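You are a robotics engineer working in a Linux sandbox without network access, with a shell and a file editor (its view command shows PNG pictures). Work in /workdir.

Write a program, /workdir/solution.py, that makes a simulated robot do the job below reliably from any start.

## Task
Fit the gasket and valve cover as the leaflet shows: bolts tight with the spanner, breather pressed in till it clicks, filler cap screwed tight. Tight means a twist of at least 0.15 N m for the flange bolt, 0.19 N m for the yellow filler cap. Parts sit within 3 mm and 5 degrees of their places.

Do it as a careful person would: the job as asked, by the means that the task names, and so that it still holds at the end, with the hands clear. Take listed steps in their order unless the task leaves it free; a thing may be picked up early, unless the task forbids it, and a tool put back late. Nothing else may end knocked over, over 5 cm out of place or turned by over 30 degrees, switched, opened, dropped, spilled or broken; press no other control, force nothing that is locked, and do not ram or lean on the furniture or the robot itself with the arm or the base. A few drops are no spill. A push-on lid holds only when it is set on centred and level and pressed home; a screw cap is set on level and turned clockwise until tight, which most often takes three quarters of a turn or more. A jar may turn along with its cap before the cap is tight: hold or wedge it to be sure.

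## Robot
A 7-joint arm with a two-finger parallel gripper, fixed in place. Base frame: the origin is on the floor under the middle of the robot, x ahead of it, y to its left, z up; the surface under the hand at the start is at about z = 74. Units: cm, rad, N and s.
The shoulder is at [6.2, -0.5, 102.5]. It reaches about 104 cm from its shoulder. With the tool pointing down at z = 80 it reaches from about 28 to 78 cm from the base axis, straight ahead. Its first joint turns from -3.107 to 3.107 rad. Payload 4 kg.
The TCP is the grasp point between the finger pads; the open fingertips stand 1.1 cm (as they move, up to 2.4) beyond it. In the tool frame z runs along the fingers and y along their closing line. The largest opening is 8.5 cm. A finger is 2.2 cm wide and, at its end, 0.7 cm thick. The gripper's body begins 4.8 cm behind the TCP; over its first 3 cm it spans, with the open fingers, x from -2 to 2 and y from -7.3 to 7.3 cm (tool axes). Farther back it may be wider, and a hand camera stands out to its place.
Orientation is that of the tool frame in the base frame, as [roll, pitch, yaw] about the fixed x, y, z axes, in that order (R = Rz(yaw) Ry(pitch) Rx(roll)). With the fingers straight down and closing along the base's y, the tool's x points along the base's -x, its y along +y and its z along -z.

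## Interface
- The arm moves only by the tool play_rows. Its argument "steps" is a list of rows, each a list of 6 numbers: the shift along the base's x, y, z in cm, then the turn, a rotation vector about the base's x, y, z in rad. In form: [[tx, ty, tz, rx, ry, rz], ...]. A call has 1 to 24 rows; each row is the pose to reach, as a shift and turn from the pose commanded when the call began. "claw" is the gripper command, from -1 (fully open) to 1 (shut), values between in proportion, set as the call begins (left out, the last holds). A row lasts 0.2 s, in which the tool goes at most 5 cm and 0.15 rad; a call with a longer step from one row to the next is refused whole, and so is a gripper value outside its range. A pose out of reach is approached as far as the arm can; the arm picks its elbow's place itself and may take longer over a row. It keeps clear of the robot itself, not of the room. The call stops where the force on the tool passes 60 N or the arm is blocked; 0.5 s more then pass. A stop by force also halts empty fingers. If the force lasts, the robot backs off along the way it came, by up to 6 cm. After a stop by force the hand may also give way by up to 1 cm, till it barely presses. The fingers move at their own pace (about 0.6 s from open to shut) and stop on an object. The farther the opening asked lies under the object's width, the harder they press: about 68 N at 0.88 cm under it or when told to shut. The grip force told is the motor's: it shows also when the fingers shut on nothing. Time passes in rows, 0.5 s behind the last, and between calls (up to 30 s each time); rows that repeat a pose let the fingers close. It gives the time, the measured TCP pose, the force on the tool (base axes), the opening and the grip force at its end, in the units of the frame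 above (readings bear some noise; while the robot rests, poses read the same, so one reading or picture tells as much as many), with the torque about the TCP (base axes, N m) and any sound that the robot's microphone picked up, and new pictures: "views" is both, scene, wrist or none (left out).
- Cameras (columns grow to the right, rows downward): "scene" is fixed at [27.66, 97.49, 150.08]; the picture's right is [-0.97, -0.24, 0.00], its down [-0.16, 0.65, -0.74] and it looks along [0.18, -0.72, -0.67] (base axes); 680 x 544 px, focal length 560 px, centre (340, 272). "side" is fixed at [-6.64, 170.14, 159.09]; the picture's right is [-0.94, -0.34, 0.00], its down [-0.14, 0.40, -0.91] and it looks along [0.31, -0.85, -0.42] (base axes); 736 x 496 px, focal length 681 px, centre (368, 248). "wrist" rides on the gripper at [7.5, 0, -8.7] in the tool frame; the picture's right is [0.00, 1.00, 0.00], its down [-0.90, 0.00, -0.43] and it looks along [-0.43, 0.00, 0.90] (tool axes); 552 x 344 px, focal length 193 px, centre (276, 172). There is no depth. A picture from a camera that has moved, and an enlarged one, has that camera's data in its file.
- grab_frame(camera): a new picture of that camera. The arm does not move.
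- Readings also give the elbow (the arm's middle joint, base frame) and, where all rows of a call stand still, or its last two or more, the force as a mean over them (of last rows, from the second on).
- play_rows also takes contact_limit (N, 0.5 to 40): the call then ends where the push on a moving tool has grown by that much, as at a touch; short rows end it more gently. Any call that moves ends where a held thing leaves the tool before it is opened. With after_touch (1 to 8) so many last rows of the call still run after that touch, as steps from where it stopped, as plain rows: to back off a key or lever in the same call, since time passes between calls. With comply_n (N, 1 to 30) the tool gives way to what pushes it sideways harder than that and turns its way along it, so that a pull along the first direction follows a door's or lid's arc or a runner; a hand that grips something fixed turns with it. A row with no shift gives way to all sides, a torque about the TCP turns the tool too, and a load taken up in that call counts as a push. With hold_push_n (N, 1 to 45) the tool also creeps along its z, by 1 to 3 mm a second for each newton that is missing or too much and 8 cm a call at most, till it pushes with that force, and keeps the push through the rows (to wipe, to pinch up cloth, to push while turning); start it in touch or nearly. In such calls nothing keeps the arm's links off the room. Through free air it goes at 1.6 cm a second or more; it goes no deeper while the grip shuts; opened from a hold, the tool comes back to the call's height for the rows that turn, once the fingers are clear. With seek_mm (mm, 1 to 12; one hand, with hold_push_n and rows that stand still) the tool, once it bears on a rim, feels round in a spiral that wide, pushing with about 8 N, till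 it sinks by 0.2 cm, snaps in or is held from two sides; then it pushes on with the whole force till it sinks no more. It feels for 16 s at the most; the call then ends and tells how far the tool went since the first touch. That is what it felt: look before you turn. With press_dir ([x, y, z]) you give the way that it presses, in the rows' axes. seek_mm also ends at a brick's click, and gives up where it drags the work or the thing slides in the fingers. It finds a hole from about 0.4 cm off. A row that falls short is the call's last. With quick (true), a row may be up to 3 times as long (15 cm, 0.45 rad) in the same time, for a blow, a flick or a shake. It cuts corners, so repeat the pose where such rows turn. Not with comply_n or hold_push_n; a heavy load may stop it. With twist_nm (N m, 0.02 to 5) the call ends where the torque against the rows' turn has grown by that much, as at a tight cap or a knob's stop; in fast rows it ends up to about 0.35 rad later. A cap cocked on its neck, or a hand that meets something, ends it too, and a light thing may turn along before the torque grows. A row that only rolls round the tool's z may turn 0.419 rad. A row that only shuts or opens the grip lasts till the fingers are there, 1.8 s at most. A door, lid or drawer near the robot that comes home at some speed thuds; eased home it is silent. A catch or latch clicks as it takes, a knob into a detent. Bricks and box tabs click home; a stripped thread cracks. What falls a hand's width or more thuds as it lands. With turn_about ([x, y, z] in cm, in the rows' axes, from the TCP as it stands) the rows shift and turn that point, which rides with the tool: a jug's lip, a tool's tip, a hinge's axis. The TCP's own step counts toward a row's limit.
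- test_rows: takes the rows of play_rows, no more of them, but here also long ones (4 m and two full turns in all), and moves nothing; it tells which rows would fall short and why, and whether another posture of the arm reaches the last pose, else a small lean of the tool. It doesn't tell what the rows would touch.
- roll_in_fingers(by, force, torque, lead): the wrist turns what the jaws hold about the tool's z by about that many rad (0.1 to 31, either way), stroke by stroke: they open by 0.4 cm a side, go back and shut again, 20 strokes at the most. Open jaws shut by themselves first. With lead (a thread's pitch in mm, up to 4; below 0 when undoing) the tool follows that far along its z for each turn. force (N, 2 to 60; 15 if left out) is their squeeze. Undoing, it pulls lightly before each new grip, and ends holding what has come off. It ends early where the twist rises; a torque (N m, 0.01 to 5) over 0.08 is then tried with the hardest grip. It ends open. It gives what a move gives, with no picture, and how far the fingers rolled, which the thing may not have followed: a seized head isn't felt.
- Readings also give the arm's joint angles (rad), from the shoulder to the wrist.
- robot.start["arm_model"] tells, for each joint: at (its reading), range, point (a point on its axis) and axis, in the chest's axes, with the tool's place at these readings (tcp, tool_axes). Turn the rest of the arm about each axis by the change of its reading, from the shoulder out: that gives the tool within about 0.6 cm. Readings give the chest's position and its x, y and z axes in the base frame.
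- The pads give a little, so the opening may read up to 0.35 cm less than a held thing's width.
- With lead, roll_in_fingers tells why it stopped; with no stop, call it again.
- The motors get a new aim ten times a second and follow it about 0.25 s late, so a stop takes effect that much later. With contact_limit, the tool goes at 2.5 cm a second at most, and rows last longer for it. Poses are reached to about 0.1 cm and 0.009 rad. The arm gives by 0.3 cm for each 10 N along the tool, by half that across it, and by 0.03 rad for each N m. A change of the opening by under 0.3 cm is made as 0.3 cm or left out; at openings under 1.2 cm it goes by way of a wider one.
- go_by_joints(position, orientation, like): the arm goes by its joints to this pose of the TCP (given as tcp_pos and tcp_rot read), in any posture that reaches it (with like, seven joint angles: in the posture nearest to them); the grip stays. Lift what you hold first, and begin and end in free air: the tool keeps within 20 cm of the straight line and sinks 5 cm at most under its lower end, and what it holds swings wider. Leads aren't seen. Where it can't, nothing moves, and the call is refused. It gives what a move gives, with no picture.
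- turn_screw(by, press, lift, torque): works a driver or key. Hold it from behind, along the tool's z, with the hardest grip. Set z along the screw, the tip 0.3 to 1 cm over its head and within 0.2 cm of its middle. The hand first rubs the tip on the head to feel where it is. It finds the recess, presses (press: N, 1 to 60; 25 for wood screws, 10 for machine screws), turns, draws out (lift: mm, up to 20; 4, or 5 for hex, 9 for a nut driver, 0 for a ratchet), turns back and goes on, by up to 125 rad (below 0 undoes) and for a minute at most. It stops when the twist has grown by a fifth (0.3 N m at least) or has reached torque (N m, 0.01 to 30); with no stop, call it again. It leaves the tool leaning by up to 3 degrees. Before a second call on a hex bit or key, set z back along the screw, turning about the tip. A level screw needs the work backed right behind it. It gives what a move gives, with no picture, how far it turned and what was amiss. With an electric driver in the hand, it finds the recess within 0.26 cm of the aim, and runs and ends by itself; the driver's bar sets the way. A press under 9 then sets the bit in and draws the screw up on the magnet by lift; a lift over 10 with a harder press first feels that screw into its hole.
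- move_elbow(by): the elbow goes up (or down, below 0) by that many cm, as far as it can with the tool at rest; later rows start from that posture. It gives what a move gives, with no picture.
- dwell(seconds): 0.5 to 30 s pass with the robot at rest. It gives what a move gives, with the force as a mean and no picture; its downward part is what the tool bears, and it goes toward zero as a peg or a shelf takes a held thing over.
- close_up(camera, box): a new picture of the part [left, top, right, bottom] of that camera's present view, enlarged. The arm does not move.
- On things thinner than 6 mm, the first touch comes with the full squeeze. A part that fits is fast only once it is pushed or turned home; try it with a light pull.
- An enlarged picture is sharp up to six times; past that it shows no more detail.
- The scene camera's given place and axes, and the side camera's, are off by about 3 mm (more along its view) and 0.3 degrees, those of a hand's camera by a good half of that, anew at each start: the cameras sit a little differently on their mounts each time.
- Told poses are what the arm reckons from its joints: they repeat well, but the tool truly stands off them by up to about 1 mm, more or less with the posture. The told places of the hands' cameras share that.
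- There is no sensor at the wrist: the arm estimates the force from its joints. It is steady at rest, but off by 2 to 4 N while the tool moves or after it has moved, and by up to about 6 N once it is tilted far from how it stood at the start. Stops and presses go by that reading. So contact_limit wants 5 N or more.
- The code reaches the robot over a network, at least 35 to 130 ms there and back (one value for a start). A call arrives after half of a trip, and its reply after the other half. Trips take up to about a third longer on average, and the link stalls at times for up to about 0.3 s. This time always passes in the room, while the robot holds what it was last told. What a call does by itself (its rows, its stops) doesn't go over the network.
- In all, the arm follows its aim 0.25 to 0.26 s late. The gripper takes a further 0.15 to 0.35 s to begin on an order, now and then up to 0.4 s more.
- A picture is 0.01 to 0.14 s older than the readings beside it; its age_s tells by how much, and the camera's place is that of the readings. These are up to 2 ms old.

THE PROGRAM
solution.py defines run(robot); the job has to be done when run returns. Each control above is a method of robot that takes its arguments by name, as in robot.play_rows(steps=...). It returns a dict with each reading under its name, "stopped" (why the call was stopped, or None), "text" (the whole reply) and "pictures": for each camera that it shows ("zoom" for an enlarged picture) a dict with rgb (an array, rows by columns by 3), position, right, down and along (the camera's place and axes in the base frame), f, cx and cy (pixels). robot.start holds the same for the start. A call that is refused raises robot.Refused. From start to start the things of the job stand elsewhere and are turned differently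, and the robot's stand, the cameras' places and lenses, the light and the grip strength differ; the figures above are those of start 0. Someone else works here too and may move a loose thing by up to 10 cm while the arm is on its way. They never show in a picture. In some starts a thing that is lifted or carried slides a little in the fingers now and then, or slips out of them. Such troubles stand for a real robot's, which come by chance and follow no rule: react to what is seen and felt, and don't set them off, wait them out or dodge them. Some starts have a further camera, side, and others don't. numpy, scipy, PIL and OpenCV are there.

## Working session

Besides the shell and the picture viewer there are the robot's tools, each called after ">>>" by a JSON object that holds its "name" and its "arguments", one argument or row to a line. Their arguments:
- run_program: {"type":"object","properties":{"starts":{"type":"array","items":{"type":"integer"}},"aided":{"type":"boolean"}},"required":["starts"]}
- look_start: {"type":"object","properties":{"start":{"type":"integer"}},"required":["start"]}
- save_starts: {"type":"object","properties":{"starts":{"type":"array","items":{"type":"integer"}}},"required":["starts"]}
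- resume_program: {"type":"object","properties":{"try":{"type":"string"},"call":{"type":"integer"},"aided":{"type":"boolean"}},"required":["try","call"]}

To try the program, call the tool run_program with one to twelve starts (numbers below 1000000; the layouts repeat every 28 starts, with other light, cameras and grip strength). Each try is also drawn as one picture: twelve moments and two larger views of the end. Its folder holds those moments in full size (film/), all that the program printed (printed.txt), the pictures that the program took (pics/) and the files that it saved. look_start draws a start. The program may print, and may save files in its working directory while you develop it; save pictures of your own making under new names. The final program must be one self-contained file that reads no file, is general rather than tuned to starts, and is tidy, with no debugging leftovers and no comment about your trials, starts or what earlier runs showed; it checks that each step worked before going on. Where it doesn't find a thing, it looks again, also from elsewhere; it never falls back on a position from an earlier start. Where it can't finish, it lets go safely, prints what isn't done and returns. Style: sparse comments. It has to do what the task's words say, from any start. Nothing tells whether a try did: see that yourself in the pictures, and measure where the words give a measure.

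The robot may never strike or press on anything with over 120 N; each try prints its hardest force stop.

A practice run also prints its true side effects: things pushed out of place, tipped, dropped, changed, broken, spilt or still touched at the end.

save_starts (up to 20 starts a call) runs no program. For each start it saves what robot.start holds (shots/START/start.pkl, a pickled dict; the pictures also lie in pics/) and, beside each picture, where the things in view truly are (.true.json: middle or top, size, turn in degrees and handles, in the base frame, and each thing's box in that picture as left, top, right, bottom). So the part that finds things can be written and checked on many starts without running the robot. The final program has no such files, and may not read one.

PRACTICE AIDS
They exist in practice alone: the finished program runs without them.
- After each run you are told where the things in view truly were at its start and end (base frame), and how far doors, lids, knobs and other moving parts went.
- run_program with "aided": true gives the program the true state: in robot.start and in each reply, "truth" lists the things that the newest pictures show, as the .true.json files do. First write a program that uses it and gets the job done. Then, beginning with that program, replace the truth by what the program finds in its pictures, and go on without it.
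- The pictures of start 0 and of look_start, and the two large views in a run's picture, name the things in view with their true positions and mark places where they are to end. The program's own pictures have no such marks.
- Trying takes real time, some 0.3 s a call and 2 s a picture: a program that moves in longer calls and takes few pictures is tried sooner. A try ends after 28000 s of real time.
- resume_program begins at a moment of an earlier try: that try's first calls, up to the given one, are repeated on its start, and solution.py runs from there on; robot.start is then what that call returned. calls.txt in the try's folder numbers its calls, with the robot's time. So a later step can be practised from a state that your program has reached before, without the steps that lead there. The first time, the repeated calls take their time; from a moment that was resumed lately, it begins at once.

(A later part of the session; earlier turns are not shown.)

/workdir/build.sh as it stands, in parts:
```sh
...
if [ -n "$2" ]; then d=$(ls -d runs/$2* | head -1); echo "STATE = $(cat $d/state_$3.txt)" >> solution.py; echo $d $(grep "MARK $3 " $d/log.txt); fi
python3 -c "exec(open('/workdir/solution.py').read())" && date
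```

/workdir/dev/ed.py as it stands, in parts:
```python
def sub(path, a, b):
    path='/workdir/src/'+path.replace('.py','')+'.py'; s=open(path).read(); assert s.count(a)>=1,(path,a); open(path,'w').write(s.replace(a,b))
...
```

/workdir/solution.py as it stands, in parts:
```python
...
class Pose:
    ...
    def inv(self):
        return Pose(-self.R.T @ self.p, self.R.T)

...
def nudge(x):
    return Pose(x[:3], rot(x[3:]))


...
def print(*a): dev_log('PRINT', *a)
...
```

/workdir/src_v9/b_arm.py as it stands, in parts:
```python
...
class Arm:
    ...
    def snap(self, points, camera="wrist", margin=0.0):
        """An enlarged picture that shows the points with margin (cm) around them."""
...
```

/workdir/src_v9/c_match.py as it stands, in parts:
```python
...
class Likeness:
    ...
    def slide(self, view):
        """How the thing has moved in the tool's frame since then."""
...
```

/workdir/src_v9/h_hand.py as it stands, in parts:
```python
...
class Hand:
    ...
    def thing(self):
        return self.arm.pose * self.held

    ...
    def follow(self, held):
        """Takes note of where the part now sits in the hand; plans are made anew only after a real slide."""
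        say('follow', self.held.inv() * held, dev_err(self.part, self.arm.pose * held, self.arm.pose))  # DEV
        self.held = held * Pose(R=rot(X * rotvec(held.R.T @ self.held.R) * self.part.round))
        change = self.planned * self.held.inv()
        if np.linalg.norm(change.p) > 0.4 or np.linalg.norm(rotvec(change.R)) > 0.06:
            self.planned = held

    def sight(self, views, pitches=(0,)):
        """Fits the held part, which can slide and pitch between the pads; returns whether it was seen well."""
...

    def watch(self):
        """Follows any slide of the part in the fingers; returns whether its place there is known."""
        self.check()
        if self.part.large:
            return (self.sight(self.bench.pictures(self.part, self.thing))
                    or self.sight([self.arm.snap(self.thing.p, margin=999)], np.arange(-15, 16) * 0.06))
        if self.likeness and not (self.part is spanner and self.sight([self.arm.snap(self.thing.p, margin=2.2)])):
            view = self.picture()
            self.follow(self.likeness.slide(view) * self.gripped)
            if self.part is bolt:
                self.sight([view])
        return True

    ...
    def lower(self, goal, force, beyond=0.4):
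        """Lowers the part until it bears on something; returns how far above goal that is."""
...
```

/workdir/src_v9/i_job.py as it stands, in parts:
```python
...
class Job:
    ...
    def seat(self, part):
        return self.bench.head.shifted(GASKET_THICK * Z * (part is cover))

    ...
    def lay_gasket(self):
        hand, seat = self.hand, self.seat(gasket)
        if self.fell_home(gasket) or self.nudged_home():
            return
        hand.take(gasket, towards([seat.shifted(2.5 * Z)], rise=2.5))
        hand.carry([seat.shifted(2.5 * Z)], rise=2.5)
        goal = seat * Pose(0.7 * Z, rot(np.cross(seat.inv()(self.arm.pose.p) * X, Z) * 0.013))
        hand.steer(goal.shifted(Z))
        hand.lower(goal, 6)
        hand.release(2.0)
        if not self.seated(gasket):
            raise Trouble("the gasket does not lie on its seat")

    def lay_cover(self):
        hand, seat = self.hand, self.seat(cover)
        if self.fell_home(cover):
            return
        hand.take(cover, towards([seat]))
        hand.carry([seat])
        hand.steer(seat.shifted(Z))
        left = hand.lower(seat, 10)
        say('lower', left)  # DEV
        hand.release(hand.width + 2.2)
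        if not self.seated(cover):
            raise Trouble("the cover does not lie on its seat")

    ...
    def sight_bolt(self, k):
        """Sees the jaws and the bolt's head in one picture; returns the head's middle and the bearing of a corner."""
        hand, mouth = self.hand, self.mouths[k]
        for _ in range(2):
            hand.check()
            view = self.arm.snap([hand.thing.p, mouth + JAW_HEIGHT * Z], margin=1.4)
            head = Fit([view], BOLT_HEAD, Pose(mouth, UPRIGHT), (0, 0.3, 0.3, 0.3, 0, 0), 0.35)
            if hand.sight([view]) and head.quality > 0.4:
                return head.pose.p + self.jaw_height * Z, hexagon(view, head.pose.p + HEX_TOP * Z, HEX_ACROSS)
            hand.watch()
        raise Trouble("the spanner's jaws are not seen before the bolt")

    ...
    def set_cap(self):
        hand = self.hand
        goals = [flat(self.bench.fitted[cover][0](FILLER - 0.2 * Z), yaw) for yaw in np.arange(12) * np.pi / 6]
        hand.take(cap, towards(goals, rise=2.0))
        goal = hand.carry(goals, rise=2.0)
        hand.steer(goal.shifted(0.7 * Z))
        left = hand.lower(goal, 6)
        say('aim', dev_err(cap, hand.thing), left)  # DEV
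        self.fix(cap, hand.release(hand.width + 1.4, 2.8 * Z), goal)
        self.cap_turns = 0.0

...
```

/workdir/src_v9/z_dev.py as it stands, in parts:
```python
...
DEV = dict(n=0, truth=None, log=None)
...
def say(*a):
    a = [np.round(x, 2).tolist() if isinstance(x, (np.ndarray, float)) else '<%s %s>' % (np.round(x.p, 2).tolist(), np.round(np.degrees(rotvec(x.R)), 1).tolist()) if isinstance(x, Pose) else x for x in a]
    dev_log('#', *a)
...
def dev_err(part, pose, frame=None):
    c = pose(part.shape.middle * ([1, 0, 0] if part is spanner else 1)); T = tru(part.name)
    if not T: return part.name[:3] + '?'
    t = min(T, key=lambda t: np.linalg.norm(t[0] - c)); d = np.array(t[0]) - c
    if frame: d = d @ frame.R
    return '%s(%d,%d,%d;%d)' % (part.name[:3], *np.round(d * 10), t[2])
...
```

```bash
cd /workdir && cat src/f_bench.py; cat dev/lg.sh
```

```text
# ---------------------------------------------------------------- keeping track of the bench

# What is fixed round the cylinder head, as boxes from the middle of its foot.
CASTING = ([((-x, -y, 0), (x, y, HEAD_HEIGHT + z)) for x, y, z in ((5.5, 13, 0), (3.8, 11.1, 0.6), (2.8, 10.6, 2.3))]
           + [((x - 1, y - 1, HEAD_HEIGHT - 2), (x + 1, y + 1, HEAD_HEIGHT)) for x, y in BOLT_HOLES])
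FIXTURES = ([((-27, -64, -5), (60, 64, 0))] + CASTING
            + [((-9, -14, 0), (9, 14, 0.8)), ((-19, -8, 0), (-16, 8, 2.2)), ((-19, -10, 0), (-16, 10, 0.4)),
               ((-19, 19.5, 0), (-16, 22.5, 2.2)), ((-19, 17.7, 0), (-16, 24.3, 0.4)),
               ((-19.3, -34, 0), (-15.7, -20, 0.4)), ((-2.2, -38.5, 0), (0.2, -22.5, 0.9))]
            + [((-19.3, y - 0.5, 0), (-15.7, y + 0.5, 1.6)) for y in (-31.5, -22.5)]
            + [((-8.7, y - 31.1, 0), (6.7, y - 29.9, 1.4)) for y in (-7.4, -2, 2, 7.4)]
            + [((x - 0.45, y - 0.45, 0), (x + 0.45, y + 0.45, z)) for s in (-1, 1) for x, y, z in (
                (-17.5, 9 * s, 0.85), (-17.5, 21 + 2.4 * s, 0.85), (-17.5, -27 + 6.2 * s, 0.85),
                (-7.7, 12.7 * s, 1.25), (7.7, 12.7 * s, 1.25))])
HOMES = {spanner: [flat([-17.5, -27, 0], -np.pi / 2)], gasket: [Pose([-1, y - 30.5, 0]) for y in (0, 1, -1, 2, -2)]}
SURVEY = ((-12, -26), (-15, 8), (-14, 42), (6, 32))
SURVEY_AGAIN = ((10, 4), (6, -18), (-19, -10), (-19, 24), (0, 20), (0, 52), (-8, -46))
OUTLOOKS = sorted(((turn, back, aside, more) for turn in (0, 0.4, -0.4, 0.9, -0.9, 1.5, -1.5, np.pi)
                   for back in (0, 0.15, -0.15, 0.3, -0.3, 0.45, 0.6, 0.8) for aside in (0, 0.2, -0.2, 0.5, -0.5, 0.7, -0.7)
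                   for more in (0, 4, 9)), key=lambda o: abs(o[0]) + 2 * np.hypot(o[1], o[2]) + 0.08 * o[3])


def corners(frame, x, y):
    return frame([[i * x, j * y, 0] for i in (-1, 1) for j in (-1, 1)])


class Bench:
    """What is where, and the looking that finds it out."""

    def __init__(self, arm):
        self.arm = arm
        self.head = self.leaflet = None
        self.loose = {part: [] for part in PARTS + (stick,)}
        self.fitted = {part: [] for part in PARTS}
        self.lost = {}

    @property
    def top(self):
        return self.head.at_height(TABLE)

    def obstacles(self, *skip, extra=()):
        items = [(self.top, low - 0.1 * (X + Y), high + 0.1 * (X + Y)) for low, high in FIXTURES]
        sheet = self.leaflet * Pose(R=rot(Y * np.arctan2(LEAFLET[0], LEAFLET[2])))
        items.insert(SHEET, (sheet, (-1.2, -LEAFLET[1] - 1.2, 0), (14, LEAFLET[1] + 1.2, np.hypot(*LEAFLET[::2]) + 1)))
        for part in PARTS:
            for pose in self.loose[part] + self.fitted[part]:
                items += part.boxes(pose) if pose not in skip else []
        return Boxes(items + list(extra))

    def hiding(self):
        return HEAD.placed(self.head) + [piece for pose in self.fitted[cover] for piece in COVER.placed(pose)]

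    def go(self, goal, q, *load):
        self.arm.go(goal, self.obstacles(), q, *load)

    def look(self, target, distance, yaw=None, unlike=(), axis=ORIGIN):
        """Brings the hand camera to see target steeply, but well aside from the views unlike round axis, if it can."""
        across = np.eye(3) - np.outer(axis, axis)
        outward = heading(bearing(target - SHOULDER))
        yaw = bearing(outward) if yaw is None else yaw
        obstacles = self.obstacles()
        for turn, back, aside, more in OUTLOOKS:
            tilt = np.cross(outward, Z) * back + outward * aside
            sight = rot(tilt) @ Z
            if any(unit(across @ sight) @ unit(across @ (view.pose.p - target)) > np.cos(0.42) for view in unlike):
                continue
            pose = self.arm.eye(target, distance + more, yaw + turn, tilt)
            q = posture(pose, 0.25)
            beam = np.array([np.r_[target + sight * d, 1.0] for d in range(7, 18, 2)])
            if q is not None and obstacles.gaps(beam).min() > 0 and obstacles.to_arm(q, hand_spheres(FULLY_OPEN)) > 2:
                self.arm.go(pose, obstacles, q)
                return True
        return False

    def balance(self, view, camera):
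        rgb, seen = view.plan(self.top * Pose([-8, 0, 0]), (17, 60), 0.5)
        colour = np.median(rgb[seen], 0)
        self.arm.gain[camera] = self.arm.gain[camera] * BENCH_COLOUR * colour.sum() / colour

    def find_head(self):
        arm = self.arm
        plate = find_plate([arm.cameras["scene"], arm.cameras["wrist"]])
        for turn in (0.7, -1.4, 0.7):
            if plate is None:
                arm.play([arm.aim.turned(Z * a, SHOULDER) for a in np.linspace(0, turn, 24)], contact_limit=25)
                plate = find_plate([arm.snap(arm.pose.p, camera, 999) for camera in ("scene", "wrist")])
        if plate is None:
            raise Missing("the cylinder head was not found")
        self.head = plate.at_height(TABLE + HEAD_HEIGHT)
        self.balance(arm.cameras["scene"], "scene")
        self.leaflet = find_leaflet(arm.snap(plate.p, "scene", 999), self.top) or self.top * Pose(13 * X)
        self.look(self.top([-12, 0, 0]), 42, self.head.yaw)
        self.balance(arm.snap(self.head.p, margin=999), "wrist")
        self.head = Fit([arm.snap(corners(self.head, 7.6, 13), margin=3)], HEAD, self.head, (2, 2, 0, 0, 0, 0.1), 2.0).pose
        pads = Shape([finger_pieces(arm.opening, Pose())[k] for k in (0, 1, 4, 5)], finger_cue)
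        view = arm.snap(arm.pose(pads.points), margin=0.3)
        fingers = max((Fit([view], pads, arm.pose.shifted(d * view.pose.R[:, 2]), [0.3] * 3 + [0.005] * 3, 0.4)
                       for d in (-0.8, -0.4, 0, 0.4)), key=lambda fit: fit.quality)
        block, fits = self.top * Pose([-17.5, 0, 2.2]), []
        for turn in (1.4, 0, -1.4):
            self.look(block.p, 24, self.head.yaw + turn)
            fits.append(Fit([arm.snap(block(BLOCK.points), margin=2)], BLOCK, block, (1, 1, 0.3, 0, 0, 0.05), 0.7))
        arm.correction["wrist"], block = calibrate([fingers], fits)
        dev_log('cal', fingers.quality, *[f.quality for f in fits])  # DEV
        fit = Fit(self.ear_views(self.head), HEAD, self.head, (1, 1, 0, 0, 0, 0.05), 0.8, finest=0.15)
        say('head', fit.pose, fit.quality, 'corr', arm.correction["wrist"], 'block', fit.pose.inv() * block)  # DEV
        if fit.quality < 0.5:
            raise Trouble("the cylinder head was not seen clearly")
        self.head = fit.pose

    def ear_views(self, frame):
        """Enlarged pictures of the four bolt holes, with the hand turned either way so that its errors cancel."""
        views = []
        for turn in (-1.4, 1.4):
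            if self.look(frame.p, 30, self.head.yaw + turn, views[:1]):
                views += [self.arm.snap(frame([0.8 * x, y, 0]), margin=4) for x, y in BOLT_HOLES]
        if not views:
            raise Trouble("the cylinder head cannot be looked at")
        return views

    def pictures(self, part, pose):
        if not part.large:
            return [self.arm.snap(pose(part.shape.points), margin=1.5)]
        height = part.shape.points[:, 2].max()
        return [self.arm.snap(pose(cuboid((-7.6, 3 * s, 0), (7.6, 13 * s, height))), margin=1) for s in (-1, 1)]

    def scan(self, place):
        area = self.top * Pose([place[0], place[1], 0])
        self.look(area.p, 42, self.head.yaw)
        view = self.arm.snap(corners(area, 15, 24))
        return {part: find(view, part, (area, (20, 28)), self.hiding()) for part in PARTS}

    def survey(self):
        scans = [self.scan(place) for place in SURVEY]
        for part in PARTS:
            middle, known = part.shape.middle, self.loose[part]
            for fit in sorted((fit for scan in scans for fit in scan[part]), key=lambda f: -f.score):
                if len(known) < part.count and all(np.linalg.norm(fit.pose(middle) - p(middle)) > 1 for p in known):
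                    known.append(part.plain(fit.pose))
            dev_log(part.name, *[(np.round(f.pose.p[:2]).tolist(), round(float(f.score), 2), round(float(f.quality), 2)) for s in scans for f in s[part]])  # DEV
        say('survey', *[dev_err(part, pose) for part in PARTS for pose in self.loose[part]])  # DEV

    def measure(self, part, guess):
        """The pose of a part that lies near guess, from two or three sides; None if it is not there."""
        views, middle, slim = [], part.shape.middle, part.breadth < 3
        hiding = self.hiding() if guess(middle)[2] < self.head.p[2] - 2 else []
        for sides in (1, 2, 3):
            look = partial(self.look, guess(middle), 26 if part.large else 20, unlike=views)
            if look(axis=guess.R[:, 0] * slim) or look():
                views += self.pictures(part, guess)
            if not views:
                break
            score, other = match(views, part, self.obstacles()) if sides == 3 else (0, None)
            fit = identify(views, part, [guess, other] if score > 0.05 else [guess], hiding)
            say('measure', part.name, sides, fit.quality, float(score), dev_err(part, fit.pose))  # DEV
            if fit.quality > 0.35:
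                guess = part.plain(fit.pose)
            if sides > 1 and fit.quality > part.sure - 0.15 * (score > 0.12):
                return self.at_rest(part, guess, views, hiding)
        return None

    def at_rest(self, part, pose, views, hiding):
        """The usual way of lying that is nearest to pose, unless the part seems to be propped on something."""
        rest = min((flat(pose.p * (X + Y), pose.yaw) * r for r in part.rests), key=partial(part.apart, pose))
        rest = part.plain(Fit(views, part.shape, rest, part.freedom, 0.3, hiding).pose)
        propped = part.large or self.obstacles().gaps(carried(rest, part.specks)).min() < -0.2
        say('rest', part.apart(pose, rest), propped, dev_err(part, rest))  # DEV
        return rest if part.apart(pose, rest) < (0.25 if part.round else 0.6) + 0.4 * (not propped) else pose

    def overviews(self, target, radius, distance, axis=ORIGIN):
        views = []
        for _ in range(3):
            if self.look(target, distance, unlike=views, axis=axis):
                views.append(self.arm.snap(circle(target, radius)))
        return views

    def search(self, part, place):
        """Looks round a place for a part that may lie any way up and on top of anything."""
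        above = np.r_[place[:2], TABLE + 40]
        target = above - Z * (min(self.obstacles().hit(above, -Z[None])[0][0], 40) - 1)
        views, rejected = self.overviews(target, 24 if part.large else 19, 42), []
        while views and len(rejected) < 3:
            score, guess = match(views, part, self.obstacles(extra=rejected))
            say('search', part.name, len(views), float(score), guess, dev_err(part, guess))  # DEV
            if score < (0.04 if part in (bolt, cover) else 0.1):
                break
            pose = self.measure(part, guess)
            if pose:
                return pose
            rejected.append((guess, part.shape.points.min(0), part.shape.points.max(0)))
        if views and part is spanner:
            self.search_askew(views)
        return None

    def search_askew(self, views):
        score, guess = match(views, stick, self.obstacles())
        say('stick', float(score), guess, dev_err(stick, guess))  # DEV
        if score > 0.4:
            score, guess = match(views + self.overviews(guess.p, 17, 30, guess.R[:, 0]), stick, self.obstacles())
            say('stick2', float(score), guess, dev_err(stick, guess))  # DEV
        if score > stick.sure:
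            self.loose[stick] = [guess]
            raise Askew("the spanner does not lie flat")

    def locate(self, part, guess=None):
        """Where a loose part lies now. If it is not at guess, it is looked for nearby and then all over."""
        if guess:
            self.loose[part].remove(guess)
            self.lost[part] = guess(part.shape.middle)
        pose = guess and self.measure(part, guess)
        last = self.lost.get(part, self.head.p)
        places = [last] + [self.top([x, y, 0]) for x, y in SURVEY + SURVEY_AGAIN]
        for place in sorted(places, key=lambda p: np.linalg.norm(p - last)):
            pose = pose or self.search(part, place)
        if not pose:
            raise Missing("the %s was not found" % part.name)
        self.lost.pop(part, None)
        self.loose[part] = [other for other in self.loose[part] if part.apart(other, pose) > 1] + [pose]
        return pose
#!/bin/bash
# lg.sh RUN_START fromMark toMark [pattern]
n=${1%_*}; s=${1#*_}; f=$(ls -d /workdir/runs/$(printf %03d $n)_start$s /workdir/runs/$(printf %03d $n)_start${s}_* 2>/dev/null | head -1)/log.txt
sed -n "/^MARK $2 /,/^MARK $3 /p" $f | grep -E "${4:-^(#|MARK)}" | cut -c1-${W:-200}
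```

```bash
cd /workdir && for s in 96 97 98 99 100 101 102 103 104 105 106 107; do d=runs/043_start$s; echo $s $(grep TROUBLE $d/log.txt | cut -c11-90 | tr '\n' '|'); done; W=170 dev/lg.sh 43_106 14 zz | head -50
```

```text
96
97 lay the cover the cover is no longer where it was|put in bolt 3 the bolt has turned in the fingers|put in bolt 4 the bolt slipped out of the fingers|
98 lay the cover the cover slipped out of the fingers|put in bolt 2 there is no clear way for the arm|put in bolt 4 the bolt slipped out of the fingers|tighten bolt 4 the spanner's jaws are not seen before the bolt|
99 lay the gasket the gasket slipped out of the fingers|put in bolt 2 the bolt slipped out of the fingers|put in bolt 3 the bolt slipped out of the fingers|
100
101 lay the cover the cover slipped out of the fingers|
102 press the breather in the breather is no longer where it was|
103 put in bolt 1 the bolt has turned in the fingers|put in bolt 4 the bolt is no longer where it was|
104
105
106 put in bolt 3 the bolt slipped out of the fingers|put in bolt 3 the bolt slipped out of the fingers|put the spanner back the spanner slipped out of the fingers|put the spanner back the spanner slipped out of the fingers|screw the filler cap on the filler cap has turned in the fingers|
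107
MARK 14 1073 screw the filler cap on cpu 133
# measure filler cap 1 1.0 0.0 fil?
# measure filler cap 2 0.99 0.0 fil?
# rest 0.08 False fil?
# grasp filler cap 0 0 3.0 <[0.0, 0.0, 4.69] [180.0, 0.0, 0.0]>
# hover <[-0.03, 0.05, 0.0] [0.0, 0.0, -0.1]> 0.99
# follow <[-0.12, -0.06, -0.08] [-0.2, 4.7, -0.1]> fil?
# follow <[0.12, 0.06, 0.09] [0.2, -4.7, 0.1]> fil?
# follow <[-0.09, -0.03, -0.11] [-0.1, 4.0, -0.2]> fil?
# follow <[0.08, 0.03, 0.11] [0.1, -4.0, 0.2]> fil?
# TROUBLE screw the filler cap on the filler cap has turned in the fingers
# follow <[-0.03, -0.03, -0.36] [-0.0, 0.4, -0.0]> fil?
# follow <[0.03, -0.01, 0.04] [-0.2, -0.3, -0.2]> fil?
MARK 14r 1109 screw the filler cap on cpu 140
# measure filler cap 1 1.0 0.0 fil?
# measure filler cap 2 0.97 0.0 fil?
# rest 0.15 False fil?
# grasp filler cap 0 0 3.0 <[0.0, 0.0, 4.69] [180.0, 0.0, 0.0]>
# hover <[-0.02, 0.03, 0.0] [0.0, 0.0, -0.0]> 0.99
# follow <[0.0, 0.0, 0.0] [0.0, 0.0, 0.0]> fil?
# aim fil? -0.04
# over 0.0 [0.19, 1.02, 0.0, 0.57, 0.0, 1.55, -0.19]
# 1137 2841.9 play {'hold_push_n': 6, 'twist_nm': 0.5} [72.04, 13.12, 90.95] [3.137, -0.015, -1.374] F [-2.4, -0.6, 5.4] T [0.24, -0.04, -0.25] o 1.2 65.4  
# wound 1.37 0.0 []
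# 1142 2858.0 play {'hold_push_n': 6, 'twist_nm': 0.5} [72.0, 13.4, 90.64] [3.136, -0.01, -1.37] F [-4.8, 4.6, 5.2] T [-0.01, -0.08, 0.01] o 1.2 65.7  
# wound 3.14 0.0 []
# 1147 2876.1 play {'hold_push_n': 6, 'twist_nm': 0.5} [72.06, 13.08, 90.51] [3.136, -0.016, -1.368] F [-2.2, -2.4, 8.0] T [-0.06, 0.39, -0.05] o 1.2 65.9  
# wound 3.13 0.0 []
# 1152 2891.8 play {'hold_push_n': 6, 'twist_nm': 0.5} [71.8, 13.08, 90.37] [3.14, -0.012, 0.304] F [-1.8, -1.1, -1.2] T [0.24, -0.15, -0.14] o 1.2 65.0 stopped in row 12
# 1161 2902.8 play {} [71.8, 13.12, 90.36] [3.14, -0.012, 0.157] F [1.0, -1.6, -0.8] T [0.12, 0.19, 0.02] o 1.2 66.1  
# wound 1.62 0.22 []
# 1166 2910.0 play {'hold_push_n': 6, 'twist_nm': 0.5} [71.82, 13.17, 90.37] [3.138, -0.003, -0.014] F [-0.7, -0.8, 2.3] T [0.24, -0.12, 0.14] o 1.2 65.8 stopped in row 3
# 1168 2912.3 play {} [71.82, 13.17, 90.37] [3.138, -0.003, -0.012] F [-0.9, -0.7, 2.2] T [0.24, -0.14, 0.15] o 1.2 66.2  
# wound 0.17 0.68 []
# END DONE
```

```bash
cd /workdir && cat src/c_fit.py | sed -n 1,200p | grep -n "class \|def " ; grep -n "class Likeness" -A48 src/*.py | cut -d- -f3- | cut -c1-140
```

```text
5:def circle(centre, radius, n=32, axis=2):
10:def cuboid(low, high, bevel=0.0):
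19:def post(x, y, profile, n=32):
24:def rod(profile, n=32):
29:class Shape:
32:    def __init__(self, pieces=(), cue=None, rims=(), rim_cue=None):
37:    def placed(self, pose):
40:    def moved(self, pose):
44:def shadow(view, pieces, grow=0):
53:def sample(image, uv):
59:def lookup(mask, uv):
64:def outline(view, pose, pieces):
83:class Edges:
86:    def __init__(self, view, image, pose, pieces, reach, hidden):
99:        def across(picture, middle, along):
124:    def misses(self, pose):
128:def nudge(x):
132:class Fit:
138:    def __init__(self, views, shape, guess, freedom, reach=0.5, hiding=(), finest=0.05):
166:    def misses(self, pose):
170:def spot(view, shape, rest, cue, area, hiding=(), count=1):
src/c_match.py:175:class Likeness:
    """The edges that a held thing showed the hand camera when it was gripped."""

    def __init__(self, view, pieces):
        field = edge_field(view.rgb)
        uv = np.argwhere(shadow(view, pieces, 10) & (np.linalg.norm(field, axis=2) > 0.55))[:, ::-1]
        uv = DICE.permutation(uv)[:2500]
        depth = surface(view, pieces, uv, 0.15)
        keep = depth < surface(view, finger_pieces(view.opening, view.tool), uv, 0.08)
        self.pads = Pose(Z * (fingertip(view.opening) - 0.5))
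        self.points = (view.tool * self.pads).inv()(view.pose.p + view.ray(uv[keep]) * depth[keep, None])
        self.edges = field[uv[keep, 1], uv[keep, 0]]

    def slide(self, view):
        """How the thing has moved in the tool's frame since then."""
        frame, loose = view.tool * self.pads, np.array([0.5, 0.04, 0.25, 0.01, 0.2, 0.01])

        def score(field, n, rows):
            seen = sample(field, view.project(frame(posed(rows, self.points[:n]))))
            return (seen * self.edges[:n]).mean((1, 2)) / (1 + 0.01 * ((rows / loose) ** 2).sum(1))

        rough, fine = partial(score, edge_field(view.rgb, 3), 250), partial(score, edge_field(view.rgb), 1200)
        still = np.zeros((1, 6))
        rows = breed(rough, DICE.normal(size=(3000, 6)) * loose, loose / 6, 5)
        best = breed(fine, np.vstack([rows, still]), loose / 12, 12, 12, 8)[:1]
        ends = frame(posed(np.vstack([still, best]), self.points)) - view.pose.p
        shown = np.linalg.norm(np.cross(unit(ends[0]), ends[1]), axis=1).max()
        self.gain, self.best = shown, best[0]  # DEV
        return self.pads * nudge(best[0] * (shown > 0.13)) * self.pads.inv()
```

```bash
cd /workdir && W=230 dev/lg.sh 43_98 5 5r . | tail -22 | cut -c1-230; echo; W=150 dev/lg.sh 43_98 11 11r | head -50
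```

```text
MARK 5 190 put in bolt 2 cpu 63
191 541.6 play {} [53.21, -25.7, 95.22] [-3.141, 0.0, -1.358] F [0.9, -0.8, -0.9] T [0.15, 0.1, -0.04] o 1.56 0.1   lift/go q [-0.311, 0.621, 0.34, 1.318, -0.208, 1.237, -0.698]
192 544.4 go_b {} [34.18, -31.14, 84.86] [-3.14, -0.136, -0.834] F [1.0, -0.5, -1.6] T [0.16, 0.09, -0.01] o 1.56 0.3   swing/go q [-0.822, 0.454, 0.024, 2.025, -0.026, 0.529, 0.03]
PIC 75 wrist ['pictures', 'measure', 'locate', 'locate']
# measure bolt 1 0.96 0.0 bol?
194 548.2 go_b {} [30.18, -34.59, 83.88] [-2.641, -0.124, -0.909] F [0.9, -3.0, -1.4] T [0.56, 0.0, 0.12] o 1.56 0.1   swing/go q [-1.33, 0.621, -0.005, 1.915, -0.696, 0.846, 0.983]
PIC 76 wrist ['pictures', 'measure', 'locate', 'locate']
# measure bolt 2 0.95 0.0 bol?
# rest 1.02 True bol?
196 550.1 play {'claw': 0.38} [30.18, -34.58, 83.87] [-2.641, -0.122, -0.909] F [0.7, -2.9, -1.3] T [0.55, -0.02, 0.1] o 2.64 0.1  ['mean force: [0.87, -2.92, -1.39]'] grip/grasp q [-1.33, 0.623, -0.005, 1.915, -0.696, 0.846, 0.98
197 552.7 play {'contact_limit': 25} [30.19, -34.58, 87.93] [-2.641, -0.124, -0.909] F [0.1, -1.2, -0.6] T [0.18, -0.15, 0.01] o 2.64 0.0   go/go q [-1.312, 0.541, 0.017, 1.883, -0.653, 0.941, 0.904]
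198 555.4 play {'contact_limit': 25} [30.18, -34.53, 91.9] [-2.641, -0.124, -0.909] F [0.4, -2.8, -1.8] T [0.46, -0.21, 0.09] o 2.64 0.1   go/go q [-1.3, 0.469, 0.035, 1.84, -0.614, 1.038, 0.829]
199 558.1 play {'contact_limit': 25} [30.18, -34.54, 95.89] [-2.641, -0.124, -0.909] F [0.8, -1.8, -1.5] T [0.35, -0.02, 0.07] o 2.64 0.1   go/go q [-1.29, 0.408, 0.049, 1.784, -0.583, 1.14, 0.759]
PRINT put in bolt 2: there is no clear way for the arm
# TROUBLE put in bolt 2 there is no clear way for the arm
200 560.0 play {'contact_limit': 25} [30.18, -34.55, 98.93] [-2.641, -0.124, -0.909] F [1.6, -3.0, -1.5] T [0.52, 0.1, 0.14] o 2.64 0.1   let_go/attempt q [-1.285, 0.368, 0.058, 1.731, -0.562, 1.216, 0.709]
MARK 5r 200 put in bolt 2 cpu 66

MARK 11 653 tighten bolt 4 cpu 113
# swing [1.32, 0.06, 4.71, 3.58]
# sight 0.85
# follow <[0.03, 0.01, 0.12] [0.1, -1.1, -0.0]> spa?
# sight 0.82
# follow <[0.02, -0.01, 0.04] [0.1, -0.4, -0.2]> spa?
# sight 0.78
# follow <[-0.01, -0.0, -0.03] [0.1, 0.2, -0.1]> spa?
# hex [-0.1, 0.15, 1.17] [241.77, 242.2]
# engage 0 [-0.01, -0.03, -0.04] [1.0, 0.5, -1.1]
# stroke [205.0, 205.0] [-0.04, -0.01, 0.03, 0.12, 0.07, 0.23, 0.19, 0.19]
# sight 0.94
# follow <[-0.02, 0.03, -0.06] [-0.0, 0.6, 0.3]> spa?
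# sight 0.67
# sight 0.77
# follow <[0.17, -0.03, -0.11] [0.0, 1.0, -0.2]> spa?
# sight 0.66
# sight 0.72
# follow <[-0.01, 0.01, -0.0] [0.0, 0.0, 0.1]> spa?
# TROUBLE tighten bolt 4 the spanner's jaws are not seen before the bolt
# sight 0.75
# follow <[0.03, -0.0, 0.26] [0.0, -2.6, 0.2]> spa?
# sight 0.82
# follow <[-0.05, -0.01, -0.06] [0.0, 0.4, 0.4]> spa?
# sight 0.23
# follow <[-0.04, 0.06, -0.25] [-1.0, 1.8, -0.5]> spa?
# sight 0.97
# follow <[0.02, -0.06, 0.16] [0.2, -1.4, -0.4]> spa?
MARK 11r 693 tighten bolt 4 cpu 115
```

```bash
cd /workdir && cat > /tmp/e1.py <<'EOF'
exec(open('dev/ed.py').read())
sub('h_hand.py', "            self.planned = held\n", "            self.planned = self.held\n")
sub('h_hand.py', """            self.follow(self.likeness.slide(view) * self.gripped)
            if self.part is bolt:
                self.sight([view])
""", """            self.held = self.likeness.slide(view) * self.gripped
            if not (self.part is bolt and self.sight([view])):
                self.follow(self.held)
""")
sub('i_job.py', """        left = hand.lower(seat, 10)
        say('lower', left)  # DEV
""", """        hand.lower(seat, 10)
        say('lower', hand.thing.p - seat.p)  # DEV
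""")
sub('i_job.py', """        left = hand.lower(goal, 6)
        say('aim', dev_err(cap, hand.thing), left)  # DEV
""", """        hand.lower(goal, 6)
        say('aim', dev_err(cap, hand.thing), hand.thing.p - goal.p)  # DEV
""")
sub('i_job.py', """            if hand.sight([view]) and head.quality > 0.4:
""", """            if (hand.sight([view]) or hand.sight_jaws()) and head.quality > 0.4:
""")
sub('h_hand.py', """    def watch(self):
""", """    def sight_jaws(self):
        return self.sight([self.arm.snap(self.thing.p, margin=2.2)])

    def watch(self):
""")
sub('h_hand.py', "self.sight([self.arm.snap(self.thing.p, margin=2.2)])):", "self.sight_jaws()):")
EOF
python3 /tmp/e1.py; sed -n 1,130p src/e_see.py
```

```text
# ---------------------------------------------------------------- seeing

def find_plate(views):
    """The green plate under the cylinder head, its x pointing away from the robot; or None."""
    step, half = 0.5, (80, 100)
    frame = Pose([30, 0, TABLE + 0.8])
    plans = [view.plan(frame, half, step) for view in views]
    green = np.mean([green_cue(rgb) * seen for rgb, seen in plans], 0).astype(np.float32)
    gx, gy = np.meshgrid(*[np.arange(-44, 45) * step] * 2)
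    best, found = 0.12, None
    for yaw in np.radians(np.arange(0, 180, 3)):
        u, v = np.abs(gx * np.cos(yaw) + gy * np.sin(yaw)), np.abs(gy * np.cos(yaw) - gx * np.sin(yaw))
        rim = (u < 9) & (v < 14) & ((u > 5.4) | (v > 12.7))
        kernel = np.where(rim, 1.0, -1.0 * ((u < 12) & (v < 17))) / rim.sum()
        _, score, _, spot = cv2.minMaxLoc(cv2.filter2D(green, -1, kernel, borderType=cv2.BORDER_CONSTANT))
        if score > best:
            p = frame(np.r_[np.array(spot) * step - half, 0])
            best, found = score, flat(p, bearing(p) + wrap(yaw - bearing(p), np.pi))
    return found


def find_leaflet(view, top):
    """The leaflet's stand behind the head, or None."""
    white = (grey_cue(view.rgb) * brightness(view.rgb)).astype(np.float32)
    along = np.linspace(-0.9, 0.9, 12)
    border = np.array([(a, s) for a in along for s in (-1, 1)] + [(s, a) for a in along for s in (-1, 1)])
    outward = np.trunc(border) * [0.025, 0.035]
    places = np.stack(np.meshgrid(np.arange(10, 34, 0.7), np.arange(-22, 22, 0.7), [0]), -1).reshape(-1, 1, 3)
    best, found = 0.2, None
    for yaw in np.arange(-0.4, 0.41, 0.03):
        inner, outer = (sample(white, view.project(top(places + flat(ORIGIN, yaw)(
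            np.outer(b[:, 0], LEAFLET * Y) + np.outer(b[:, 1] + 1, LEAFLET * (X + Z) / 2)))))
            for b in (border - outward, border + outward))
        score = np.clip(inner - outer, -0.6, 0.6).mean(1)
        if score.max() > best:
            best, found = score.max(), top * flat(places[score.argmax(), 0], yaw)
    say('leaflet', best)  # DEV
    return found


def calibrate(finger_fits, block_fits):
    """The hand camera's true place against its told one, and the pose of the block that it saw."""
    block = block_fits[0].pose
    wobble = np.array([0.03] * 3 + [0.0008] * 3)
    prior = np.r_[[0.2] * 3, [0.004] * 3, 1, 1, 0.3, 1e-4, 1e-4, 0.1, np.tile(wobble, len(block_fits))]

    def misses(x):
        x = x * prior
        poses = [f.edges[0].view.tool for f in finger_fits]
        poses += [block * nudge(x[6:12]) * nudge(d) for d in x[12:].reshape(-1, 6)]
        out = [x / prior]
        for fit, pose in zip(finger_fits + block_fits, poses):
            for e in fit.edges:
                moved = e.view.pose * (e.view.told * nudge(x[:6])).inv() * pose
                good = np.sqrt(e.weight) * (np.abs(e.misses(fit.pose)) < 1.5)
                out.append(e.misses(moved) * good * 6 / np.sqrt(len(good) + 20))
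        return np.concatenate(out)

    x = least_squares(misses, np.zeros(len(prior)), diff_step=1e-4, method="lm").x * prior
    return nudge(x[:6]), block * nudge(x[6:12])


def find(view, part, area, hiding=()):
    """The fits of what looks like the part in a view, lying in area (frame, half sizes)."""
    shape = part.shape
    fits = []
    for score, pose in spot(view, shape, part.rests[0], part.cue, area, hiding, part.count + 1):
        if score < 0.3:
            break
        fit = max((Fit([view], shape, pose.turned(Z * a, pose(shape.middle)), part.freedom,
                       1.5 if part is cover else 0.5, hiding) for a in (0, np.pi)), key=lambda f: f.quality)
        fit.score = score * fit.quality
        if fit.quality > 0.4:
            fits.append(fit)
    return fits


def coloured(views, part, pose):
    """The share of a part's upper faces that shows its colour."""
    places = [view.project(pose(part.skin[part.normals[:, 2] > 0.9])) for view in views]
    shown = np.concatenate([lookup(part.cue(view.rgb), uv)[view.inside(uv)] for view, uv in zip(views, places)])
    return shown.sum() / max(len(shown), 20)


def lettering(views, pose):
    """What speaks for or against the filler cap lying so, by the dark print where it would bear its word."""
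    word = pose * Pose([0, 1.3, 2.1])
    facing, view = max(((unit(view.pose.p - word.p) @ word.R[:, 2], view) for view in views), key=lambda v: v[0])
    red = view.plan(word, (0.9, 0.4), 0.03)[0][..., 0]
    return (facing > 0.6) * (min(np.mean(red < 0.6 * np.percentile(red, 75)), 0.3) - 0.12)


def identify(views, part, guesses, hiding):
    """The best fit of a part near any of the guesses, whichever way round it lies."""
    def best(poses, reach):
        fits = [Fit(views, COVER_BELOW if upturned(part, pose) else part.shape, pose, part.askew, reach, hiding)
                for pose in poses]
        for fit in fits if part is gasket else ():  # the bare cylinder head has the same outline
            fit.quality *= ramp(coloured(views, part, part.plain(fit.pose)), 0, 0.8)
        return max(fits, key=lambda fit: fit.quality + (part is cap and lettering(views, fit.pose)))

    rough = best([twin for guess in guesses for twin in part.twins(guess)], 1.5 if part is cover else 0.6)
    return best(part.twins(rough.pose), 0.4)


def hexagon(view, middle, across):
    """The bearing of a corner of the level hexagon at middle."""
    step, half = 0.01, 1.0
    level = np.log(view.plan(Pose(middle), (half, half), step)[0] + 20.0)
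    tensor = gaussian_filter((gradient(level, 1.4) ** 2).sum(2), 1.0)
    tensor = np.dstack([tensor.real, tensor.imag]).astype(np.float32)
    facing = np.repeat(np.pi / 6 + np.arange(6) * np.pi / 3, 9)
    points = (across / 2 + 1j * np.tile(np.linspace(-0.25, 0.25, 9), 6)) * np.exp(1j * facing)

    def clarity(centres, yaw, scale):
        at = (np.reshape(centres, (-1, 1)) + scale * points * np.exp(1j * yaw)) / step
        seen = sample(tensor, np.dstack([at.real, at.imag]) + round(half / step))
        edge = seen[..., 0] * np.cos(2 * (facing + yaw)) + seen[..., 1] * np.sin(2 * (facing + yaw))
        return np.log1p(np.sqrt(np.maximum(edge, 0)) / 0.015).mean(1)

    grid = np.arange(-0.04, 0.041, 0.02)
    centres = (grid + 1j * grid[:, None]).ravel()
    tries = [(yaw, scale) for yaw in np.arange(0, np.pi / 3, 0.04) for scale in (0.97, 1.0, 1.03)]
    scores = np.array([clarity(centres, *t) for t in tries])
    k, c = np.unravel_index(scores.argmax(), scores.shape)
    x = np.r_[centres[c].real, centres[c].imag, tries[k]]
    return minimize(lambda x: -clarity(x[0] + 1j * x[1], *x[2:])[0], x, method="Nelder-Mead",
                    options=dict(initial_simplex=np.vstack([x, x + 0.012 * np.eye(4)]), xatol=5e-4)).x[2]
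```

```bash
cd /workdir && cat > /tmp/e2.py <<'EOF'
exec(open('dev/ed.py').read())
sub('e_see.py', '"""The hand camera\'s true place against its told one, and the pose of the block that it saw."""', '"""The hand camera\'s true place against its told one, from its views of the fingers and of a fixed block."""')
sub('e_see.py', """    x = least_squares(misses, np.zeros(len(prior)), diff_step=1e-4, method="lm").x * prior
    return nudge(x[:6]), block * nudge(x[6:12])
""", """    return nudge((least_squares(misses, np.zeros(len(prior)), diff_step=1e-4, method="lm").x * prior)[:6])
""")
sub('f_bench.py', 'arm.correction["wrist"], block = calibrate', 'arm.correction["wrist"] = calibrate')
sub('f_bench.py', ", 'block', fit.pose.inv() * block)", ")")
EOF
python3 /tmp/e2.py
cat > final.sh <<'EOF'
#!/bin/bash
cd /workdir
cat $(ls src/[a-y]_*.py) | grep -v '# DEV$' > solution.py
grep -nE 'say\(|dev_|DEV|last\(\)|tru\(|pickle|open\(' solution.py
python3 -m pyflakes solution.py 2>/dev/null
python3 dev/unused.py
python3 -c "exec(open('/workdir/solution.py').read())" && wc solution.py && awk 'length > 125' solution.py | wc -l; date
EOF
cat > dev/unused.py <<'EOF'
import ast, re, collections
src = open('/workdir/solution.py').read(); tree = ast.parse(src)
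words = collections.Counter(re.findall(r'[A-Za-z_]\w*', re.sub(r'""".*?"""', '', src, flags=re.S)))
for n in ast.walk(tree):
    if isinstance(n, (ast.FunctionDef, ast.ClassDef)) and words[n.name] < 2 and not n.name.startswith('__') and n.name != 'run': print('unused def', n.name)
    if isinstance(n, ast.alias) and words[n.asname or n.name] < 2: print('unused import', n.name)
loads = {n.id for n in ast.walk(tree) if isinstance(n, ast.Name) and isinstance(n.ctx, ast.Load)}
for n in tree.body:
    if isinstance(n, ast.Assign):
        for t in ast.walk(n):
            if isinstance(t, ast.Name) and isinstance(t.ctx, ast.Store) and t.id not in loads and t.id != '_': print('unused global', t.id)
aloads = {n.attr for n in ast.walk(tree) if isinstance(n, ast.Attribute) and isinstance(n.ctx, ast.Load)}
for n in ast.walk(tree):
    if isinstance(n, ast.Attribute) and isinstance(n.ctx, ast.Store) and n.attr not in aloads: print('unused attr', n.attr, n.lineno)
import builtins
stores = {n.id for n in ast.walk(tree) if isinstance(n, ast.Name) and isinstance(n.ctx, ast.Store)} | {n.name for n in ast.walk(tree) if isinstance(n, (ast.FunctionDef, ast.ClassDef))} | {n.asname or n.name for n in ast.walk(tree) if isinstance(n, ast.alias)} | {n.arg for n in ast.walk(tree) if isinstance(n, ast.arg)} | {n.name for n in ast.walk(tree) if isinstance(n, ast.ExceptHandler)}
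for name in loads - stores - set(dir(builtins)): print('undefined', name)
for f in ast.walk(tree):
    if isinstance(f, ast.FunctionDef):
        l = {n.id for n in ast.walk(f) if isinstance(n, ast.Name) and isinstance(n.ctx, ast.Load)}
        for n in ast.walk(f):
            if isinstance(n, ast.Name) and isinstance(n.ctx, ast.Store) and n.id not in l and n.id != '_': print('unused local', f.name, n.id)
        for a in f.args.args:
            if a.arg not in l and a.arg not in ('self', '_'): print('unused arg', f.name, a.arg)
EOF
chmod +x final.sh; ./final.sh; cat dev/mk.sh
```

```text
unused def on_level
unused global ABOUT
  2481  15261 122646 solution.py
1
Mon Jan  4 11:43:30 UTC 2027
#!/bin/bash
export OMP_NUM_THREADS=1 OPENBLAS_NUM_THREADS=1
L=${@:-$(seq 0 27)}
echo $L | tr ' ' '\n' | xargs -P2 -n1 python3 /workdir/dev/mock.py 2>&1 | sort -n -s -k1,1 | cut -c1-260 | head -40
```

```bash
cd /workdir && grep -n "#" solution.py | grep -v -- "-----" | cut -c1-170; grep -n "def fit_breather" -A22 solution.py
```

```text
127:GIVE = 0.03  # cm for each newton along the tool
579:        # The edge lies where half of the outer colour is mixed in, whatever the shading inside.
669:NOTHING, BENCH, SHEET = -1, 0, 1  # places among the known things; the cylinder head's boxes come next
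985:# A bolt's x runs from the underside of its flange to its tip, the breather's from its shoulder down its spigot.
1002:# The spanner's sides mirror the bench, so only its top counts. Its origin lies between the jaws, its shaft along -x.
1010:# All that can be told of a spanner that stands on edge or leans on something.
1013:# The leaflet's upper corner, from the middle of its foot.
1172:        for fit in fits if part is gasket else ():  # the bare cylinder head has the same outline
1207:# What is fixed round the cylinder head, as boxes from the middle of its foot.
2381:    def fit_breather(self):
2382-        """Presses the breather in from the grip, and from above where it has not clicked by then."""
2383-        arm, fitted = self.arm, self.bench.fitted[breather]
2384-        if not fitted:
2385-            self.insert_breather()
2386-        if "snap" not in arm.heard:
2387-            tip = fitted[0](-3.4 * X)
2388-            pose = self.stand_over(tip, bearing(tip - SHOULDER) + np.array([0, 1.5, -1.5]), (0, 0), fitted[0], 2.0)
2389-            arm.line(pose.shifted(-0.4 * Z), step=0.15, contact_limit=8)
2390-            if arm.pose.p[2] > pose.p[2] - 0.3:
2391-                self.press()
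2392-            height = arm.pose.p[2] - pose.p[2]
2393-            arm.shift(2 * Z)
2394-            if "snap" not in arm.heard and not -0.25 < height < 0.12:
2395-                raise self.unfix(breather, "did not click in")
2396-
2397-    def set_cap(self):
2398-        hand = self.hand
2399-        goals = [flat(self.bench.fitted[cover][0](FILLER - 0.2 * Z), yaw) for yaw in np.arange(12) * np.pi / 6]
2400-        hand.take(cap, towards(goals, rise=2.0))
2401-        goal = hand.carry(goals, rise=2.0)
2402-        hand.steer(goal.shifted(0.7 * Z))
2403-        hand.lower(goal, 6)
```

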